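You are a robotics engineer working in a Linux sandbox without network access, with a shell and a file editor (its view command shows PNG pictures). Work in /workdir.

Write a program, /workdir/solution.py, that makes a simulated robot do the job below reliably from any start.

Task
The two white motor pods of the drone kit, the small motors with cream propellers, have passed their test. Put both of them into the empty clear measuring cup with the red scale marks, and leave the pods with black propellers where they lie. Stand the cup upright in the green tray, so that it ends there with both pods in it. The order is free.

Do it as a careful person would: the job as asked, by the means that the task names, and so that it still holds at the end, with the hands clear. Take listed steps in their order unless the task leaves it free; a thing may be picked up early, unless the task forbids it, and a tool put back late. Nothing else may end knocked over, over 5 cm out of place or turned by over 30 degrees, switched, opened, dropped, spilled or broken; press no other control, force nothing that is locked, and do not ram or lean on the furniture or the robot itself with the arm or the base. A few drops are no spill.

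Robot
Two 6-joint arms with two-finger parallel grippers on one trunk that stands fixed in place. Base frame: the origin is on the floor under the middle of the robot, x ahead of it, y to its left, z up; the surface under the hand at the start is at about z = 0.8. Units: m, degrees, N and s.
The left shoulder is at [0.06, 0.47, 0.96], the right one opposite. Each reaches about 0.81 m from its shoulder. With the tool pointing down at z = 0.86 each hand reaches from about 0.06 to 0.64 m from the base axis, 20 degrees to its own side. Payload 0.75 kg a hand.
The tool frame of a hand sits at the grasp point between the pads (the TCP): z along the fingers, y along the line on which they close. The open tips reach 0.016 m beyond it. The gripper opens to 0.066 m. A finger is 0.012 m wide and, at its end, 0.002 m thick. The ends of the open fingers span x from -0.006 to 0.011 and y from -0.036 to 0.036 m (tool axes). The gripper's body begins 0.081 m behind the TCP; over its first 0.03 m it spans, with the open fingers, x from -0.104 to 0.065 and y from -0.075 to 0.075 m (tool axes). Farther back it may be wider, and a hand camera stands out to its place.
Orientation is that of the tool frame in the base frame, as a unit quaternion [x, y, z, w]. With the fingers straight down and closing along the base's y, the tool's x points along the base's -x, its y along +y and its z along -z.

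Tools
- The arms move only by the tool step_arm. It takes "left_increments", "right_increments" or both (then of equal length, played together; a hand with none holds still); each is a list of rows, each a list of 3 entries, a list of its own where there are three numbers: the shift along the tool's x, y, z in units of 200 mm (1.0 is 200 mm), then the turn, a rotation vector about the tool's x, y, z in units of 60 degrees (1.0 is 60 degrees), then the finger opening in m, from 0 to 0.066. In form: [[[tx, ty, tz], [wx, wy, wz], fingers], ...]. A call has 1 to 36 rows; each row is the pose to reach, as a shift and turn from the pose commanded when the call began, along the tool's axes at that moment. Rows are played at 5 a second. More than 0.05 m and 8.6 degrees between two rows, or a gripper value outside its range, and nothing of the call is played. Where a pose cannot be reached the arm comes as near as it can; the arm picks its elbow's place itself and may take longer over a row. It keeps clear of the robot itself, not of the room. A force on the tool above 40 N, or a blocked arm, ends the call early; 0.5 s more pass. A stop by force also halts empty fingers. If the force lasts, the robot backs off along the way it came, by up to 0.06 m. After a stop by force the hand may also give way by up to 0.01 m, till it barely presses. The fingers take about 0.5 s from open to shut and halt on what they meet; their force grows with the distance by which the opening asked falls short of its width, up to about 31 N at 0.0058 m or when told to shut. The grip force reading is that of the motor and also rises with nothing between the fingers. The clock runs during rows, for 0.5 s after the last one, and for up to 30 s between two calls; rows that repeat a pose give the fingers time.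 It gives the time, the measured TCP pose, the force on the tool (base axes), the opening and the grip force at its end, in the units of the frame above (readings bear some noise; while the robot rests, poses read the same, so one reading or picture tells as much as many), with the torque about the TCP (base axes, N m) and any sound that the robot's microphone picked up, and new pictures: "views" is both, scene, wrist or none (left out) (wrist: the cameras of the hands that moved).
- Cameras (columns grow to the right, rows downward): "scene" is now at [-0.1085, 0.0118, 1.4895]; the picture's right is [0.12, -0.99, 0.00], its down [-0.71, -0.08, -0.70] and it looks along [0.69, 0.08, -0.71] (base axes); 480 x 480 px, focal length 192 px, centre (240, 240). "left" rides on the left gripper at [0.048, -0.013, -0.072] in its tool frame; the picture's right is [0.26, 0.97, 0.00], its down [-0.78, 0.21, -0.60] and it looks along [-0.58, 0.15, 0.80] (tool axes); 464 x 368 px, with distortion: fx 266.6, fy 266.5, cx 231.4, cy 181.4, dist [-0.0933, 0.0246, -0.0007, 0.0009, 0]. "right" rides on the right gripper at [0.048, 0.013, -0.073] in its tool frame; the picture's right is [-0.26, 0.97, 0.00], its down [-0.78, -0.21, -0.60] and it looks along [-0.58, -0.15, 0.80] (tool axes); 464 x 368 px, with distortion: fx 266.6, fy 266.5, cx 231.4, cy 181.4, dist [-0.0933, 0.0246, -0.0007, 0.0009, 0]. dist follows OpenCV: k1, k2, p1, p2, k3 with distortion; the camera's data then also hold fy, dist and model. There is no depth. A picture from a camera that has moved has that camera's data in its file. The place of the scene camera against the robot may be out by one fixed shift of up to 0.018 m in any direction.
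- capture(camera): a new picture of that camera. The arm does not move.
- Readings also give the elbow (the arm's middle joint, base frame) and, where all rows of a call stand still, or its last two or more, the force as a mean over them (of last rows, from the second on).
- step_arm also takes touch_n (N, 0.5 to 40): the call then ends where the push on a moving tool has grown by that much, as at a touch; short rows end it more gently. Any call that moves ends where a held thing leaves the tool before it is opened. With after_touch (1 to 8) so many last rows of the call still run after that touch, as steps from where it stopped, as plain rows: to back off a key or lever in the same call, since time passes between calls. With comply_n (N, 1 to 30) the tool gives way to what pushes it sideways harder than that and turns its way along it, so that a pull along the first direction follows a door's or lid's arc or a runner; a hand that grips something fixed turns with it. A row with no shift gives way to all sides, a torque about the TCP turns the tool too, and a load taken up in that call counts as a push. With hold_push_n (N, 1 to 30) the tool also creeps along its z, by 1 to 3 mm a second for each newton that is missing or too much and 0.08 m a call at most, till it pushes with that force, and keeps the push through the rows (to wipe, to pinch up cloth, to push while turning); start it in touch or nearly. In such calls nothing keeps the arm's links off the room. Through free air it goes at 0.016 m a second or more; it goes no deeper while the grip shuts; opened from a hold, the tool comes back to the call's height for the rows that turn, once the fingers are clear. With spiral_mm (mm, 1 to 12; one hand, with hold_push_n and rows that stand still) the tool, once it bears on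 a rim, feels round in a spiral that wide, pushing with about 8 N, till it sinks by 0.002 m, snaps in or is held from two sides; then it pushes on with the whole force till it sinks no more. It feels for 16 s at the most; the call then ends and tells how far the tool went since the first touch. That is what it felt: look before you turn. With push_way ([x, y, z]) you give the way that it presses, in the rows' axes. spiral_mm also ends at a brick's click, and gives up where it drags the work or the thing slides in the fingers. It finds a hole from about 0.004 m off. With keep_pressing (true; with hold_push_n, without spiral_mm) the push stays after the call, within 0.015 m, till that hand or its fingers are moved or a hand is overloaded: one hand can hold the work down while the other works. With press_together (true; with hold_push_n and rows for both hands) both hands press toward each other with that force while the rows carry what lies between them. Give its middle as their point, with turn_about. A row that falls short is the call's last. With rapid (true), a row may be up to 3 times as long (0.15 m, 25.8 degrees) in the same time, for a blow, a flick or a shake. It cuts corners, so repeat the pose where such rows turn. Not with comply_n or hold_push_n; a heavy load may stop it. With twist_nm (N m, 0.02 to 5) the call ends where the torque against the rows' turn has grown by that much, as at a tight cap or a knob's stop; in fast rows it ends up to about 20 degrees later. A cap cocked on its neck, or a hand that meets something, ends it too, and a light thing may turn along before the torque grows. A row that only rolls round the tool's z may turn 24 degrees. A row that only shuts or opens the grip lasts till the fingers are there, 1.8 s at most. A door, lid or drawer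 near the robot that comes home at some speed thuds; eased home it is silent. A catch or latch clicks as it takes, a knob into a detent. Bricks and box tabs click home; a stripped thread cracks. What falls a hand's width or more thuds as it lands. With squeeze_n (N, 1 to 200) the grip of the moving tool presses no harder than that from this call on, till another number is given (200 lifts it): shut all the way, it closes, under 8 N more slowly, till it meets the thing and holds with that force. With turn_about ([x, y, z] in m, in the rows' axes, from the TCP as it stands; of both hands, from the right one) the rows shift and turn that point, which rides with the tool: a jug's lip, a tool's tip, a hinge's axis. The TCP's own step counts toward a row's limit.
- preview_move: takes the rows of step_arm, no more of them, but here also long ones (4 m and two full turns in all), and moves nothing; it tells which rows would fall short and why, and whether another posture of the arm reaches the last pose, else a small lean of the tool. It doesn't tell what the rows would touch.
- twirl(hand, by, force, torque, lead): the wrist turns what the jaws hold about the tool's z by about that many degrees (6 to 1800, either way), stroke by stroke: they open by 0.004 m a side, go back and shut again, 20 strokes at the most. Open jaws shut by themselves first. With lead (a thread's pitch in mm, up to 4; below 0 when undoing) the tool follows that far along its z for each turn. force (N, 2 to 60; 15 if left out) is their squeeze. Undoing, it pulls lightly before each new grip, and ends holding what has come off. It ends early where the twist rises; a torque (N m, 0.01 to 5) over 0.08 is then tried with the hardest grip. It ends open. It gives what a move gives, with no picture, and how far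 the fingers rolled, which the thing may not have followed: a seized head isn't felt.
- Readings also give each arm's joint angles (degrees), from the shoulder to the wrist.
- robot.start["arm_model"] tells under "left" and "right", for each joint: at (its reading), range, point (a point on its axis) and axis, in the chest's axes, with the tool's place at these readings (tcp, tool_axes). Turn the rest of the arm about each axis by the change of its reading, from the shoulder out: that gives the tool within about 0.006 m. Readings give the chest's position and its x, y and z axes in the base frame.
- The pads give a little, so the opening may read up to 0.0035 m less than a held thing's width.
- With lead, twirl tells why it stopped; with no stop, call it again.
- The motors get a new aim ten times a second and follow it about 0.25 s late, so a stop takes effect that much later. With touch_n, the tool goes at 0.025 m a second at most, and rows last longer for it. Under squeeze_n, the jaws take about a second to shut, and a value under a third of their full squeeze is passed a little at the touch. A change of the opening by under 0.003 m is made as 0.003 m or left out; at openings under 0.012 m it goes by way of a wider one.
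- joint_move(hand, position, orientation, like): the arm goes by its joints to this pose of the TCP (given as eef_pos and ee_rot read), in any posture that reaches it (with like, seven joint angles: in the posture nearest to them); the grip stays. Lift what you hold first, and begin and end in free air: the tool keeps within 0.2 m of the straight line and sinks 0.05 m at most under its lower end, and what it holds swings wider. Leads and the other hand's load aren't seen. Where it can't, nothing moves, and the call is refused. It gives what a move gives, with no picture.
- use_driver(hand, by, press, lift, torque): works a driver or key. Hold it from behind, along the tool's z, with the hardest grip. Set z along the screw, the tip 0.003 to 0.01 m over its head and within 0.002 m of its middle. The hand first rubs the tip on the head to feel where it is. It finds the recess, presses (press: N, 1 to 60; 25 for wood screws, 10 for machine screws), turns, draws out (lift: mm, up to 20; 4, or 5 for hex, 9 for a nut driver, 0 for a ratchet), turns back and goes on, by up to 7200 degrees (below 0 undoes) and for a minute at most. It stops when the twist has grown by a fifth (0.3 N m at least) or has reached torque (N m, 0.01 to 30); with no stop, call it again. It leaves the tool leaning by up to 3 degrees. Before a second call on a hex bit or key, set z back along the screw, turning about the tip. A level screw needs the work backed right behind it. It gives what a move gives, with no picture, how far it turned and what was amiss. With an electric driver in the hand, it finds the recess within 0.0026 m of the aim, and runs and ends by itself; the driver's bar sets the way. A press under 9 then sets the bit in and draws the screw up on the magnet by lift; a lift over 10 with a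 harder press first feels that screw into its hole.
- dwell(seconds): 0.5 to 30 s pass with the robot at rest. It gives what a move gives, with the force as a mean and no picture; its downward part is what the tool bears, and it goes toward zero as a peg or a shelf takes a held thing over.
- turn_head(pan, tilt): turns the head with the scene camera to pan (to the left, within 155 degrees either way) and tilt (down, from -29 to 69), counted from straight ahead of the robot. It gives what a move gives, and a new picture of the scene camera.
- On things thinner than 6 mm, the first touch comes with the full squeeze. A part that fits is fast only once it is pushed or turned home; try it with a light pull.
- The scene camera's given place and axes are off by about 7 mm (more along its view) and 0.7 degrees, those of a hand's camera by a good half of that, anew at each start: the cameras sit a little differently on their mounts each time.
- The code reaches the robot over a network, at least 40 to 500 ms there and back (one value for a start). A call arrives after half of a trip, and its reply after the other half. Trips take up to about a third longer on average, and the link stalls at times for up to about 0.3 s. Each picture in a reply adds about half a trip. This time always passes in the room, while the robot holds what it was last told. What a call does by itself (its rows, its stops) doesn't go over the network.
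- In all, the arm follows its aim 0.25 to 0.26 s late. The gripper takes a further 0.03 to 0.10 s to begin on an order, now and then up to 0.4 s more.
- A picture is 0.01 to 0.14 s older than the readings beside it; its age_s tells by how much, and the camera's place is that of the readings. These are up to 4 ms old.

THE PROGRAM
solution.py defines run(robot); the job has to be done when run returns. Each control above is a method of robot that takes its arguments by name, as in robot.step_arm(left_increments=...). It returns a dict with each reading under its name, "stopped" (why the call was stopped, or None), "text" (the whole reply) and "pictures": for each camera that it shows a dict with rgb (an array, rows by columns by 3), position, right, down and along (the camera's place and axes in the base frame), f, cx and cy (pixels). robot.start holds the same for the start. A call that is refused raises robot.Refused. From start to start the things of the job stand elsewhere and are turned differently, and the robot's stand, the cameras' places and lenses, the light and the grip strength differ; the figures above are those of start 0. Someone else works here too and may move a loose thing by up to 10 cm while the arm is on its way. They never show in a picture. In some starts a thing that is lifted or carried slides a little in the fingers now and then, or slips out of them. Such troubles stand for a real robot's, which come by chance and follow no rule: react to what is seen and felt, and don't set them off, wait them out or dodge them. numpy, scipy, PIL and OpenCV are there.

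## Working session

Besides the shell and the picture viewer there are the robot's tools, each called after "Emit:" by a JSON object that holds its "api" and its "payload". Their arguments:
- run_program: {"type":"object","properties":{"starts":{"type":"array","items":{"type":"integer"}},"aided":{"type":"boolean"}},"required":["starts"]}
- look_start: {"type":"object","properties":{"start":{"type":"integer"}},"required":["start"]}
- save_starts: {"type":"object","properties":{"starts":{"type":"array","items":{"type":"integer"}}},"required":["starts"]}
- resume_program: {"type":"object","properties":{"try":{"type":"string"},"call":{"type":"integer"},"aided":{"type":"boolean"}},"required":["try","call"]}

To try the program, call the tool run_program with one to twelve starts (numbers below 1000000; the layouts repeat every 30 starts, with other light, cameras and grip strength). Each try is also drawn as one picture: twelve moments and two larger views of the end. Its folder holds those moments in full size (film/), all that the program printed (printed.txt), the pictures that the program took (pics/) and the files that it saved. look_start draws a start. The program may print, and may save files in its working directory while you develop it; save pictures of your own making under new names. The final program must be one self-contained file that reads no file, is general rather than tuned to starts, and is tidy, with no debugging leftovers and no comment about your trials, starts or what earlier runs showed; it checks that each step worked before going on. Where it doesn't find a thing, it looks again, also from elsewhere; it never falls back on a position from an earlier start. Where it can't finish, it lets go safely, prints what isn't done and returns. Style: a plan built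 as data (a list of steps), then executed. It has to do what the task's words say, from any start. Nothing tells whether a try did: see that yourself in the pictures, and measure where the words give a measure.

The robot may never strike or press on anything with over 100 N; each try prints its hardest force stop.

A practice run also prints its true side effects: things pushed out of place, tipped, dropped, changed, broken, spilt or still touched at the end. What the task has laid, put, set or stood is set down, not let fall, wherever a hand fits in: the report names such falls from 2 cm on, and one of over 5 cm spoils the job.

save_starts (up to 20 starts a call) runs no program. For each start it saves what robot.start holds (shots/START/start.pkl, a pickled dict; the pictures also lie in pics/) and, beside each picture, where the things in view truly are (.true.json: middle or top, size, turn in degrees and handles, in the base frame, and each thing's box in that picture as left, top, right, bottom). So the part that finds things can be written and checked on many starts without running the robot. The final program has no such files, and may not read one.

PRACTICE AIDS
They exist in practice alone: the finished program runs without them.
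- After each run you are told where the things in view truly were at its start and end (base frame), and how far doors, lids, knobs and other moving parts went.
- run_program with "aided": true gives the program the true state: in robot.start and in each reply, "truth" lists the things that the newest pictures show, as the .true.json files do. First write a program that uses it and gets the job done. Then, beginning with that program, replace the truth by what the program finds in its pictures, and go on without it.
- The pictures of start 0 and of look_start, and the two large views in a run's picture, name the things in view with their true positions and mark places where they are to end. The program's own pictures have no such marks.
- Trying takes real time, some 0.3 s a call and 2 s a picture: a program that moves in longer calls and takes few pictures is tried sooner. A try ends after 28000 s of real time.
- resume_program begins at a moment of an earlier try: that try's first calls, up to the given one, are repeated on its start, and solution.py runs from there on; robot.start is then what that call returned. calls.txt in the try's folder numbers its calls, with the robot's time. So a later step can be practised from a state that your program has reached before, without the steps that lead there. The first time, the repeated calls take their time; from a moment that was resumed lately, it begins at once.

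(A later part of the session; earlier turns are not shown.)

Emit:
{"api": "run_program", "payload": {"starts": [318,319,320,321,322,323,324], "aided": true}}

```text
start 318: the program ran to its end; ended at 517 s after 208 calls; force stops 0; side effects: none; picture: runs/049_start318/film.png
truly, at the start (base frame, m): white clockwise motor pod middle [0.654, 0.119, 0.82], turned 2.0 degrees; measuring cup middle [0.396, 0.15, 0.84], turned 39.0 degrees; white clockwise motor pod middle [0.578, 0.052, 0.816], turned -63.0 degrees; green pass tray top [0.298, -0.018, 0.803], turned -5.0 degrees; pass tray middle [0.298, -0.018, 0.811], turned -5.0 degrees; arm card middle [0.497, 0.184, 0.804], turned 177.0 degrees; micro plug middle [0.478, 0.056, 0.802], turned -93.0 degrees; guide cover middle [0.56, 0.19, 0.803], turned to -0.0 degrees (shut 0.0, open 178.0); build guide middle [0.56, 0.19, 0.802], turned -86.0 degrees; zip bag middle [0.508, 0.068, 0.803], its own corners [[0.462, 0.1, 0.804], [0.458, 0.042, 0.805], [0.552, 0.036, 0.802], [0.556, 0.094, 0.805]], 100% lying open; charging lead middle [0.507, 0.07, 0.801]; parts list middle [0.565, 0.189, 0.8], its own corners [[0.487, 0.237, 0.8], [0.494, 0.13, 0.8], [0.644, 0.14, 0.8], [0.636, 0.248, 0.8]], 100% lying open; USB plug middle [0.518, 0.074, 0.803], turned -124.0 degrees; hub power key middle [0.523, 0.373, 0.806], slid to -0.0 (shut 0.0, open 0.002); arm card middle [0.591, 0.181, 0.806], turned 180.0 degrees; arm card middle [0.597, 0.192, 0.804], turned -180.0 degrees
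truly, at the end (base frame, m): white clockwise motor pod middle [0.294, -0.021, 0.878], turned 153.0 degrees; measuring cup middle [0.297, -0.021, 0.844], turned 30.0 degrees; white clockwise motor pod middle [0.303, -0.024, 0.864], turned -118.0 degrees; green pass tray top [0.298, -0.018, 0.803], turned -5.0 degrees; guide cover middle [0.56, 0.19, 0.803], turned to -0.0 degrees (shut 0.0, open 178.0); flight hub middle [0.55, 0.4, 0.809], turned -90.0 degrees; arm card middle [0.597, 0.192, 0.804], turned -180.0 degrees; arm card middle [0.591, 0.181, 0.806], turned 180.0 degrees; arm card middle [0.497, 0.184, 0.804], turned 177.0 degrees; mixing pot middle [0.7, 0.25, 0.82], turned -90.0 degrees; charger mode slider middle [0.602, -0.416, 0.838], slid to 0.0 (shut 0.0, open 0.032); black anticlockwise motor pod middle [0.589, 0.116, 0.821], turned 87.0 degrees; charger start key middle [0.603, -0.486, 0.833], slid to -0.0 (shut 0.0, open 0.002); flight cell middle [0.51, -0.452, 0.804], turned 6.0 degrees; flight cell middle [0.518, -0.396, 0.804], turned -7.0 degrees; throttle dial middle [0.6, -0.27, 0.852], turned to 0.0 degrees (shut 0.0, open 120.0)
truly, parts that move: guide cover turns from 0 (shut) to 178 (open) degrees: -0 at the start, -0 to -0 on the way, -0 at the end; hub power key slides from 0 (shut) to 2 (open) mm: -0 at the start, -0 to -0 on the way, -0 at the end; throttle dial turns from 0 (shut) to 120 (open) degrees: 0 at the start, 0 to 0 on the way, 0 at the end; propeller turns from 0 (shut) to 360 (open) degrees: 1.3 at the start, 0 to 12.4 on the way, 0.1 at the end; test key slides from 0 (shut) to 2 (open) mm: -0 at the start, -0 to -0 on the way, -0 at the end; propeller turns from 0 (shut) to 360 (open) degrees: 1.3 at the start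, 1.3 to 1.3 on the way, 1.3 at the end; propeller turns from 0 (shut) to 360 (open) degrees: 0 at the start, 0 to 0 on the way, 0 at the end; charger mode slider slides from 0 (shut) to 32 (open) mm: 0 at the start, 0 to 0 on the way, 0 at the end
Trying to find the cup and see what is in it: the cup has been moved.
Both white pods are in the cup, and the cup stands in the tray.

start 319: the program ran to its end; ended at 426 s after 174 calls; force stops 0; side effects: none; picture: runs/049_start319/film.png
truly, at the start (base frame, m): white clockwise motor pod middle [0.654, 0.069, 0.82], turned 2.0 degrees; measuring cup middle [0.28, 0.162, 0.84], turned 9.0 degrees; white clockwise motor pod middle [0.578, 0.002, 0.816], turned -63.0 degrees; green pass tray top [0.273, -0.132, 0.803], turned -103.0 degrees; pass tray middle [0.273, -0.132, 0.811], turned -103.0 degrees; arm card middle [0.497, 0.134, 0.804], turned 177.0 degrees; micro plug middle [0.478, 0.006, 0.802], turned -93.0 degrees; zip bag middle [0.508, 0.018, 0.803], its own corners [[0.462, 0.05, 0.804], [0.458, -0.008, 0.805], [0.552, -0.014, 0.802], [0.556, 0.044, 0.805]], 100% lying open; charging lead middle [0.507, 0.02, 0.801]; USB plug middle [0.518, 0.024, 0.803], turned -124.0 degrees; guide cover middle [0.56, 0.14, 0.803], turned to -0.0 degrees (shut 0.0, open 178.0); build guide middle [0.56, 0.14, 0.802], turned -86.0 degrees; parts list middle [0.565, 0.139, 0.8], its own corners [[0.487, 0.187, 0.8], [0.494, 0.08, 0.8], [0.644, 0.09, 0.8], [0.636, 0.198, 0.8]], 100% lying open; hub power key middle [0.523, 0.323, 0.806], slid to -0.0 (shut 0.0, open 0.002); arm card middle [0.532, -0.125, 0.801], turned -88.0 degrees; arm card middle [0.591, 0.131, 0.806], turned 180.0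 degrees
truly, at the end (base frame, m): white clockwise motor pod middle [0.278, -0.129, 0.876], turned -177.0 degrees; measuring cup middle [0.275, -0.132, 0.844], turned 9.0 degrees; white clockwise motor pod middle [0.271, -0.131, 0.865], turned -114.0 degrees; green pass tray top [0.273, -0.132, 0.803], turned -103.0 degrees; flight hub middle [0.55, 0.35, 0.809], turned -90.0 degrees; charger mode slider middle [0.602, -0.466, 0.838], slid to 0.0 (shut 0.0, open 0.032); throttle dial middle [0.6, -0.32, 0.852], turned to 0.0 degrees (shut 0.0, open 120.0); flight cell middle [0.518, -0.446, 0.804], turned -7.0 degrees; guide cover middle [0.56, 0.14, 0.803], turned to -0.0 degrees (shut 0.0, open 178.0); arm card middle [0.597, 0.142, 0.804], turned -180.0 degrees; mixing pot middle [0.7, 0.2, 0.82], turned -90.0 degrees; arm card middle [0.591, 0.131, 0.806], turned 180.0 degrees; arm card middle [0.497, 0.134, 0.804], turned 177.0 degrees; flight cell middle [0.51, -0.502, 0.804], turned 6.0 degrees; charger start key middle [0.603, -0.536, 0.833], slid to -0.0 (shut 0.0, open 0.002); flight cell middle [0.518, -0.558, 0.804], turned 19.0 degrees
truly, parts that move: guide cover turns from 0 (shut) to 178 (open) degrees: -0 at the start, -0 to -0 on the way, -0 at the end; hub power key slides from 0 (shut) to 2 (open) mm: -0 at the start, -0 to -0 on the way, -0 at the end; throttle dial turns from 0 (shut) to 120 (open) degrees: 0 at the start, 0 to 0 on the way, 0 at the end; charger start key slides from 0 (shut) to 2 (open) mm: -0 at the start, -0 to -0 on the way, -0 at the end; thrust stand switch turns from 0 (shut) to 24 (open) degrees: 0 at the start, 0 to 0 on the way, 0 at the end; charger mode slider slides from 0 (shut) to 32 (open) mm: 0 at the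 start, 0 to 0 on the way, 0 at the end; propeller turns from 0 (shut) to 360 (open) degrees: 0 at the start, 0 to 0 on the way, 0 at the end; propeller turns from 0 (shut) to 360 (open) degrees: 1.3 at the start, 1.3 to 1.3 on the way, 1.3 at the end
Both white pods are in the cup, and the cup stands in the tray.

start 320: the program ran to its end; ended at 419 s after 172 calls; force stops 0; side effects: none; picture: runs/049_start320/film.png
truly, at the start (base frame, m): white clockwise motor pod middle [0.654, 0.119, 0.82], turned 2.0 degrees; measuring cup middle [0.277, 0.161, 0.84], turned 165.0 degrees; white clockwise motor pod middle [0.578, 0.052, 0.816], turned -63.0 degrees; green pass tray top [0.335, -0.083, 0.803], turned -16.0 degrees; pass tray middle [0.335, -0.083, 0.811], turned -16.0 degrees; arm card middle [0.497, 0.184, 0.804], turned 177.0 degrees; guide cover middle [0.56, 0.19, 0.803], turned to -0.0 degrees (shut 0.0, open 178.0); build guide middle [0.56, 0.19, 0.802], turned -86.0 degrees; hub power key middle [0.523, 0.373, 0.806], slid to -0.0 (shut 0.0, open 0.002); parts list middle [0.565, 0.189, 0.8], its own corners [[0.487, 0.237, 0.8], [0.494, 0.13, 0.8], [0.644, 0.14, 0.8], [0.636, 0.248, 0.8]], 100% lying open; zip bag middle [0.508, 0.068, 0.803], its own corners [[0.462, 0.1, 0.804], [0.458, 0.042, 0.805], [0.552, 0.036, 0.802], [0.556, 0.094, 0.805]], 100% lying open; charging lead middle [0.507, 0.07, 0.801]; arm card middle [0.532, -0.075, 0.801], turned -88.0 degrees; arm card middle [0.591, 0.181, 0.806], turned 180.0 degrees; arm card middle [0.597, 0.192, 0.804], turned -180.0 degrees; black anticlockwise motor pod middle [0.589, 0.116, 0.821], turned 87.0 degrees
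truly, at the end (base frame, m): white clockwise motor pod middle [0.335, -0.083, 0.873], turned -159.0 degrees; measuring cup middle [0.334, -0.083, 0.844], turned 166.0 degrees; white clockwise motor pod middle [0.328, -0.079, 0.865], turned -119.0 degrees; green pass tray top [0.335, -0.083, 0.803], turned -16.0 degrees; charger mode slider middle [0.602, -0.416, 0.838], slid to 0.0 (shut 0.0, open 0.032); flight hub middle [0.55, 0.4, 0.809], turned -90.0 degrees; guide cover middle [0.56, 0.191, 0.803], turned to -0.0 degrees (shut 0.0, open 178.0); charger start key middle [0.603, -0.486, 0.833], slid to -0.0 (shut 0.0, open 0.002); arm card middle [0.596, 0.192, 0.804], turned -179.0 degrees; arm card middle [0.591, 0.182, 0.806], turned -180.0 degrees; arm card middle [0.497, 0.184, 0.804], turned 178.0 degrees; flight cell middle [0.51, -0.452, 0.804], turned 6.0 degrees; flight cell middle [0.518, -0.396, 0.804], turned -7.0 degrees; mixing pot middle [0.7, 0.25, 0.82], turned -90.0 degrees; flight cell middle [0.518, -0.508, 0.804], turned 19.0 degrees; cell charger middle [0.64, -0.45, 0.817], turned -90.0 degrees
truly, parts that move: guide cover turns from 0 (shut) to 178 (open) degrees: -0 at the start, -0 to -0 on the way, -0 at the end; hub power key slides from 0 (shut) to 2 (open) mm: -0 at the start, -0 to -0 on the way, -0 at the end; charger mode slider slides from 0 (shut) to 32 (open) mm: 0 at the start, 0 to 0 on the way, 0 at the end; throttle dial turns from 0 (shut) to 120 (open) degrees: 0 at the start, 0 to 0 on the way, 0 at the end; propeller turns from 0 (shut) to 360 (open) degrees: 0 at the start, 0 to 11.3 on the way, 0 at the end; propeller turns from 0 (shut) to 360 (open) degrees: 0 at the start, 0 to 1 on the way, 1 at the end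; propeller turns from 0 (shut) to 360 (open) degrees: 1.3 at the start, 1.3 to 1.3 on the way, 1.3 at the end; propeller turns from 0 (shut) to 360 (open) degrees: 0 at the start, 0 to 0 on the way, 0 at the end
Both white pods are in the cup, and the cup stands in the tray.

start 321: the program ran to its end; ended at 505 s after 200 calls; force stops 0; side effects: none; picture: runs/049_start321/film.png
truly, at the start (base frame, m): white clockwise motor pod middle [0.654, 0.119, 0.82], turned 2.0 degrees; measuring cup middle [0.317, 0.23, 0.84], turned 162.0 degrees; white clockwise motor pod middle [0.578, 0.052, 0.816], turned -63.0 degrees; green pass tray top [0.373, -0.04, 0.803], turned 9.0 degrees; pass tray middle [0.373, -0.04, 0.811], turned 9.0 degrees; micro plug middle [0.478, 0.056, 0.802], turned -93.0 degrees; zip bag middle [0.508, 0.068, 0.803], its own corners [[0.462, 0.1, 0.804], [0.458, 0.042, 0.805], [0.552, 0.036, 0.802], [0.556, 0.094, 0.805]], 100% lying open; charging lead middle [0.507, 0.07, 0.801]; arm card middle [0.532, -0.074, 0.801], turned -88.0 degrees; USB plug middle [0.518, 0.074, 0.803], turned -124.0 degrees; arm card middle [0.497, 0.184, 0.804], turned 177.0 degrees; propeller middle [0.586, 0.073, 0.821], turned to 0.0 degrees (shut 0.0, open 360.0); drone canopy middle [0.618, 0.011, 0.809], turned -90.0 degrees; guide cover middle [0.56, 0.191, 0.803], turned to -0.0 degrees (shut 0.0, open 178.0); build guide middle [0.56, 0.191, 0.802], turned -86.0 degrees; black anticlockwise motor pod middle [0.589, 0.116, 0.821], turned 87.0 degrees
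truly, at the end (base frame, m): white clockwise motor pod middle [0.374, -0.037, 0.878], turned -177.0 degrees; measuring cup middle [0.371, -0.041, 0.844], turned 160.0 degrees; white clockwise motor pod middle [0.368, -0.044, 0.866], turned -109.0 degrees; green pass tray top [0.373, -0.04, 0.803], turned 9.0 degrees; charger mode slider middle [0.602, -0.416, 0.838], slid to 0.0 (shut 0.0, open 0.032); flight hub middle [0.55, 0.4, 0.809], turned -90.0 degrees; guide cover middle [0.56, 0.191, 0.803], turned to -0.0 degrees (shut 0.0, open 178.0); arm card middle [0.597, 0.192, 0.804], turned -180.0 degrees; arm card middle [0.591, 0.181, 0.806], turned 180.0 degrees; arm card middle [0.497, 0.184, 0.804], turned 177.0 degrees; charger start key middle [0.603, -0.486, 0.833], slid to -0.0 (shut 0.0, open 0.002); mixing pot middle [0.7, 0.25, 0.82], turned -90.0 degrees; flight cell middle [0.51, -0.452, 0.804], turned 6.0 degrees; flight cell middle [0.518, -0.396, 0.804], turned -7.0 degrees; flight cell middle [0.518, -0.508, 0.804], turned 19.0 degrees; cell charger middle [0.64, -0.45, 0.817], turned -90.0 degrees
truly, parts that move: propeller turns from 0 (shut) to 360 (open) degrees: 0 at the start, 0 to 8.5 on the way, 0 at the end; guide cover turns from 0 (shut) to 178 (open) degrees: -0 at the start, -0 to -0 on the way, -0 at the end; charger start key slides from 0 (shut) to 2 (open) mm: -0 at the start, -0 to -0 on the way, -0 at the end; throttle dial turns from 0 (shut) to 120 (open) degrees: 0 at the start, 0 to 0 on the way, 0 at the end; thrust stand switch turns from 0 (shut) to 24 (open) degrees: 0 at the start, 0 to 0 on the way, 0 at the end; bottom third parts cabinet drawer slides from 0 (shut) to 125 (open) mm: 0 at the start, 0 to 0 on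 the way, 0 at the end; bottom second parts cabinet drawer slides from 0 (shut) to 125 (open) mm: 0 at the start, 0 to 0 on the way, 0 at the end; hub power key slides from 0 (shut) to 2 (open) mm: -0 at the start, -0 to -0 on the way, -0 at the end
Both white pods are in the cup, and the cup stands in the tray.

start 322: the program ran to its end; ended at 492 s after 201 calls; force stops 0; side effects: none; picture: runs/049_start322/film.png
truly, at the start (base frame, m): white clockwise motor pod middle [0.654, 0.169, 0.82], turned 2.0 degrees; measuring cup middle [0.363, 0.116, 0.84], turned 62.0 degrees; white clockwise motor pod middle [0.578, 0.102, 0.816], turned -63.0 degrees; green pass tray top [0.267, -0.033, 0.803], turned 88.0 degrees; pass tray middle [0.267, -0.033, 0.811], turned 88.0 degrees; micro plug middle [0.478, 0.106, 0.802], turned -93.0 degrees; arm card middle [0.532, -0.024, 0.801], turned -88.0 degrees; arm card middle [0.497, 0.234, 0.804], turned 177.0 degrees; zip bag middle [0.508, 0.118, 0.803], its own corners [[0.462, 0.15, 0.804], [0.458, 0.092, 0.805], [0.552, 0.086, 0.802], [0.556, 0.144, 0.805]], 100% lying open; charging lead middle [0.507, 0.12, 0.801]; USB plug middle [0.518, 0.124, 0.803], turned -124.0 degrees; guide cover middle [0.56, 0.241, 0.803], turned to -0.0 degrees (shut 0.0, open 178.0); build guide middle [0.56, 0.241, 0.802], turned -86.0 degrees; throttle dial middle [0.6, -0.22, 0.852], turned to 0.0 degrees (shut 0.0, open 120.0); propeller middle [0.586, 0.123, 0.821], turned to 0.0 degrees (shut 0.0, open 360.0); black anticlockwise motor pod middle [0.589, 0.166, 0.821], turned 87.0 degrees
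truly, at the end (base frame, m): white clockwise motor pod middle [0.258, -0.037, 0.878], turned -178.0 degrees; measuring cup middle [0.267, -0.036, 0.844], turned 76.0 degrees; white clockwise motor pod middle [0.272, -0.039, 0.864], turned -124.0 degrees; green pass tray top [0.267, -0.033, 0.803], turned 88.0 degrees; guide cover middle [0.56, 0.241, 0.803], turned to -0.0 degrees (shut 0.0, open 178.0); arm card middle [0.591, 0.231, 0.806], turned 180.0 degrees; arm card middle [0.597, 0.242, 0.804], turned -180.0 degrees; arm card middle [0.497, 0.234, 0.804], turned 177.0 degrees; charger start key middle [0.603, -0.436, 0.833], slid to -0.0 (shut 0.0, open 0.002); charger mode slider middle [0.602, -0.366, 0.838], slid to 0.0 (shut 0.0, open 0.032); black anticlockwise motor pod middle [0.589, 0.166, 0.821], turned 87.0 degrees; mixing pot middle [0.7, 0.3, 0.82], turned -90.0 degrees; flight cell middle [0.518, -0.458, 0.804], turned 19.0 degrees; flight cell middle [0.51, -0.402, 0.804], turned 6.0 degrees; cell charger middle [0.64, -0.4, 0.817], turned -90.0 degrees; flight hub middle [0.55, 0.45, 0.809], turned -90.0 degrees
truly, parts that move: guide cover turns from 0 (shut) to 178 (open) degrees: -0 at the start, -0 to -0 on the way, -0 at the end; throttle dial turns from 0 (shut) to 120 (open) degrees: 0 at the start, 0 to 0 on the way, 0 at the end; propeller turns from 0 (shut) to 360 (open) degrees: 0 at the start, 0 to 3.6 on the way, 2.6 at the end; bench scale tare button slides from 0 (shut) to 2 (open) mm: -0 at the start, -0 to -0 on the way, -0 at the end; propeller turns from 0 (shut) to 360 (open) degrees: 1.3 at the start, 1.3 to 1.3 on the way, 1.3 at the end; hub power key slides from 0 (shut) to 2 (open) mm: -0 at the start, -0 to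 -0 on the way, -0 at the end; propeller turns from 0 (shut) to 360 (open) degrees: 0 at the start, 0 to 0.5 on the way, 0.5 at the end; propeller turns from 0 (shut) to 360 (open) degrees: 0 at the start, 0 to 0 on the way, 0 at the end
Trying to find the cup and see what is in it: the cup has been moved.
Both white pods are in the cup, and the cup stands in the tray.

start 323: the program ran to its end; ended at 429 s after 179 calls; force stops 0; side effects: none; picture: runs/049_start323/film.png
truly, at the start (base frame, m): white clockwise motor pod middle [0.654, 0.169, 0.82], turned 2.0 degrees; measuring cup middle [0.272, 0.065, 0.84], turned -21.0 degrees; white clockwise motor pod middle [0.578, 0.102, 0.816], turned -63.0 degrees; green pass tray top [0.279, -0.135, 0.803], turned -146.0 degrees; pass tray middle [0.279, -0.135, 0.811], turned -146.0 degrees; arm card middle [0.497, 0.234, 0.804], turned 177.0 degrees; zip bag middle [0.508, 0.118, 0.803], its own corners [[0.462, 0.15, 0.804], [0.458, 0.092, 0.805], [0.552, 0.086, 0.802], [0.556, 0.144, 0.805]], 100% lying open; charging lead middle [0.507, 0.12, 0.801]; USB plug middle [0.518, 0.124, 0.803], turned -124.0 degrees; arm card middle [0.532, -0.025, 0.801], turned -88.0 degrees; guide cover middle [0.56, 0.24, 0.803], turned to -0.0 degrees (shut 0.0, open 178.0); build guide middle [0.56, 0.24, 0.802], turned -86.0 degrees; propeller middle [0.586, 0.123, 0.821], turned to 0.0 degrees (shut 0.0, open 360.0); parts list middle [0.565, 0.239, 0.8], its own corners [[0.487, 0.287, 0.8], [0.494, 0.18, 0.8], [0.644, 0.19, 0.8], [0.636, 0.298, 0.8]], 100% lying open; black anticlockwise motor pod middle [0.589, 0.166, 0.821], turned 87.0 degrees; throttle dial middle [0.6, -0.22, 0.852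], turned to 0.0 degrees (shut 0.0, open 120.0)
truly, at the end (base frame, m): white clockwise motor pod middle [0.271, -0.134, 0.88], turned 177.0 degrees; measuring cup middle [0.278, -0.136, 0.844], turned -22.0 degrees; white clockwise motor pod middle [0.283, -0.14, 0.865], turned -135.0 degrees; green pass tray top [0.279, -0.135, 0.803], turned -146.0 degrees; guide cover middle [0.56, 0.24, 0.803], turned to -0.0 degrees (shut 0.0, open 178.0); arm card middle [0.591, 0.231, 0.806], turned 180.0 degrees; arm card middle [0.597, 0.242, 0.804], turned -180.0 degrees; arm card middle [0.497, 0.234, 0.804], turned 177.0 degrees; mixing pot middle [0.7, 0.3, 0.82], turned -90.0 degrees; charger start key middle [0.603, -0.436, 0.833], slid to -0.0 (shut 0.0, open 0.002); flight hub middle [0.55, 0.45, 0.809], turned -90.0 degrees; charger mode slider middle [0.602, -0.366, 0.838], slid to 0.0 (shut 0.0, open 0.032); flight cell middle [0.51, -0.402, 0.804], turned 6.0 degrees; flight cell middle [0.518, -0.458, 0.804], turned 19.0 degrees; flight cell middle [0.51, -0.514, 0.804], turned 32.0 degrees; flight cell middle [0.518, -0.346, 0.804], turned -7.0 degrees
truly, parts that move: guide cover turns from 0 (shut) to 178 (open) degrees: -0 at the start, -0 to -0 on the way, -0 at the end; propeller turns from 0 (shut) to 360 (open) degrees: 0 at the start, 0 to 8.1 on the way, 0 at the end; throttle dial turns from 0 (shut) to 120 (open) degrees: 0 at the start, 0 to 0 on the way, 0 at the end; charger mode slider slides from 0 (shut) to 32 (open) mm: 0 at the start, 0 to 0 on the way, 0 at the end; propeller turns from 0 (shut) to 360 (open) degrees: 1.3 at the start, 1.3 to 1.3 on the way, 1.3 at the end; hub power key slides from 0 (shut) to 2 (open) mm: -0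 at the start, -0 to -0 on the way, -0 at the end; propeller turns from 0 (shut) to 360 (open) degrees: 0 at the start, 0 to 0 on the way, 0 at the end; propeller turns from 0 (shut) to 360 (open) degrees: 0 at the start, 0 to 0 on the way, 0 at the end
Both white pods are in the cup, and the cup stands in the tray.

start 324: the program ran to its end; ended at 624 s after 204 calls; force stops 0; side effects: none; picture: runs/049_start324/film.png
truly, at the start (base frame, m): white clockwise motor pod middle [0.654, 0.119, 0.82], turned 2.0 degrees; measuring cup middle [0.26, 0.048, 0.84], turned 147.0 degrees; white clockwise motor pod middle [0.578, 0.052, 0.816], turned -63.0 degrees; green pass tray top [0.267, -0.111, 0.803], turned 45.0 degrees; pass tray middle [0.267, -0.111, 0.811], turned 45.0 degrees; torn arm card middle [0.516, 0.678, 0.801], turned -96.0 degrees; arm card middle [0.532, -0.075, 0.801], turned -88.0 degrees; zip bag middle [0.508, 0.068, 0.803], its own corners [[0.462, 0.1, 0.804], [0.458, 0.042, 0.805], [0.552, 0.036, 0.802], [0.556, 0.094, 0.805]], 100% lying open; charging lead middle [0.507, 0.07, 0.801]; throttle dial middle [0.6, -0.27, 0.852], turned to 0.0 degrees (shut 0.0, open 120.0); propeller middle [0.586, 0.073, 0.821], turned to 0.0 degrees (shut 0.0, open 360.0); remote throttle middle [0.642, 0.602, 0.836], slid to 0.0 (shut 0.0, open 0.036); drone canopy middle [0.618, 0.011, 0.809], turned -90.0 degrees
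truly, at the end (base frame, m): white clockwise motor pod middle [0.264, -0.108, 0.876], turned 146.0 degrees; measuring cup middle [0.267, -0.111, 0.844], turned 147.0 degrees; white clockwise motor pod middle [0.272, -0.115, 0.864], turned -129.0 degrees; green pass tray top [0.267, -0.111, 0.803], turned 45.0 degrees; flight hub middle [0.55, 0.4, 0.809], turned -90.0 degrees; guide cover middle [0.56, 0.19, 0.803], turned to -0.0 degrees (shut 0.0, open 178.0); build guide middle [0.56, 0.19, 0.802], turned -87.0 degrees; arm card middle [0.597, 0.192, 0.804], turned -180.0 degrees; arm card middle [0.591, 0.181, 0.806], turned 180.0 degrees; arm card middle [0.497, 0.184, 0.804], turned 177.0 degrees; charger mode slider middle [0.602, -0.416, 0.838], slid to 0.0 (shut 0.0, open 0.032); flight cell middle [0.51, -0.452, 0.804], turned 6.0 degrees; flight cell middle [0.518, -0.396, 0.804], turned -7.0 degrees; mixing pot middle [0.7, 0.25, 0.82], turned -90.0 degrees; charger start key middle [0.603, -0.486, 0.833], slid to -0.0 (shut 0.0, open 0.002); flight cell middle [0.518, -0.508, 0.804], turned 19.0 degrees
truly, parts that move: throttle dial turns from 0 (shut) to 120 (open) degrees: 0 at the start, 0 to 0 on the way, 0 at the end; propeller turns from 0 (shut) to 360 (open) degrees: 0 at the start, 0 to 4.1 on the way, 1.3 at the end; remote throttle slides from 0 (shut) to 36 (open) mm: 0 at the start, 0 to 0 on the way, 0 at the end; thrust stand switch turns from 0 (shut) to 24 (open) degrees: 0 at the start, 0 to 0 on the way, 0 at the end; remote power key slides from 0 (shut) to 2 (open) mm: -0 at the start, -0 to -0 on the way, -0 at the end; guide cover turns from 0 (shut) to 178 (open) degrees: -0 at the start, -0 to -0 on the way, -0 at the end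; charger mode slider slides from 0 (shut) to 32 (open) mm: 0 at the start, 0 to 0 on the way, 0 at the end; propeller turns from 0 (shut) to 360 (open) degrees: 0 at the start, 0 to 1.5 on the way, 1.5 at the end
Trying to bring it over the cup: the cup may have been moved.
Both white pods are in the cup, and the cup stands in the tray.
```

```bash
cd /workdir && python dev/final.py && cmp solution.py /tmp/final_v10.py && echo same; wc -l solution.py; head -60 solution.py
```

```text
1915 lines; longest 120
unused def run
same
1915 solution.py
"""Stand the clear measuring cup in the green tray and put the two white motor pods into it.

One arm does the job. It finds things with its hand camera, which it calibrates on marks of the bench, and
takes each pod by its guard. The steps, each with the check that it holds, are listed in PLAN at the end.
Lengths are in metres and angles in degrees; a pose is a place and a matrix whose columns are the axes.
"""
import copy
from functools import lru_cache

import cv2
import numpy as np
from scipy import ndimage
from scipy.sparse import coo_matrix
from scipy.spatial import cKDTree
from scipy.spatial.transform import Rotation

TABLE = 0.8
UP = np.array([0.0, 0.0, 1.0])
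SHOULDER = {"left": np.array([0.06, 0.47, 0.96]), "right": np.array([0.06, -0.47, 0.96])}
MIRROR = {"left": -1.0, "right": 1.0}
ELBOW_OFFSET, UPPER_ARM, FOREARM, HAND = 0.05955, 0.3, 0.3, 0.19973
WIDE_OPEN = 0.066


class Trouble(Exception):
    """A step of the job could not be done."""


class Slipped(Trouble):
    """What the fingers held may no longer be between them."""


# ---------------------------------------------------------------- geometry

def unit(v):
    v = np.asarray(v, float)
    return v / np.maximum(np.linalg.norm(v, axis=-1, keepdims=True), 1e-12)


def turn(axis, degrees):
    """Rotation matrices about base axis 0, 1 or 2; degrees may be an array."""
    a = np.radians(np.asarray(degrees, float))
    i, j = (axis + 1) % 3, (axis + 2) % 3
    m = np.zeros(a.shape + (3, 3))
    m[..., axis, axis] = 1.0
    m[..., i, i] = m[..., j, j] = np.cos(a)
    m[..., j, i] = np.sin(a)
    m[..., i, j] = -np.sin(a)
    return m


def spin(vector):
    return Rotation.from_rotvec(vector).as_matrix()


def spin_of(matrix):
    return Rotation.from_matrix(matrix).as_rotvec()


def angle_between(a, b):
```

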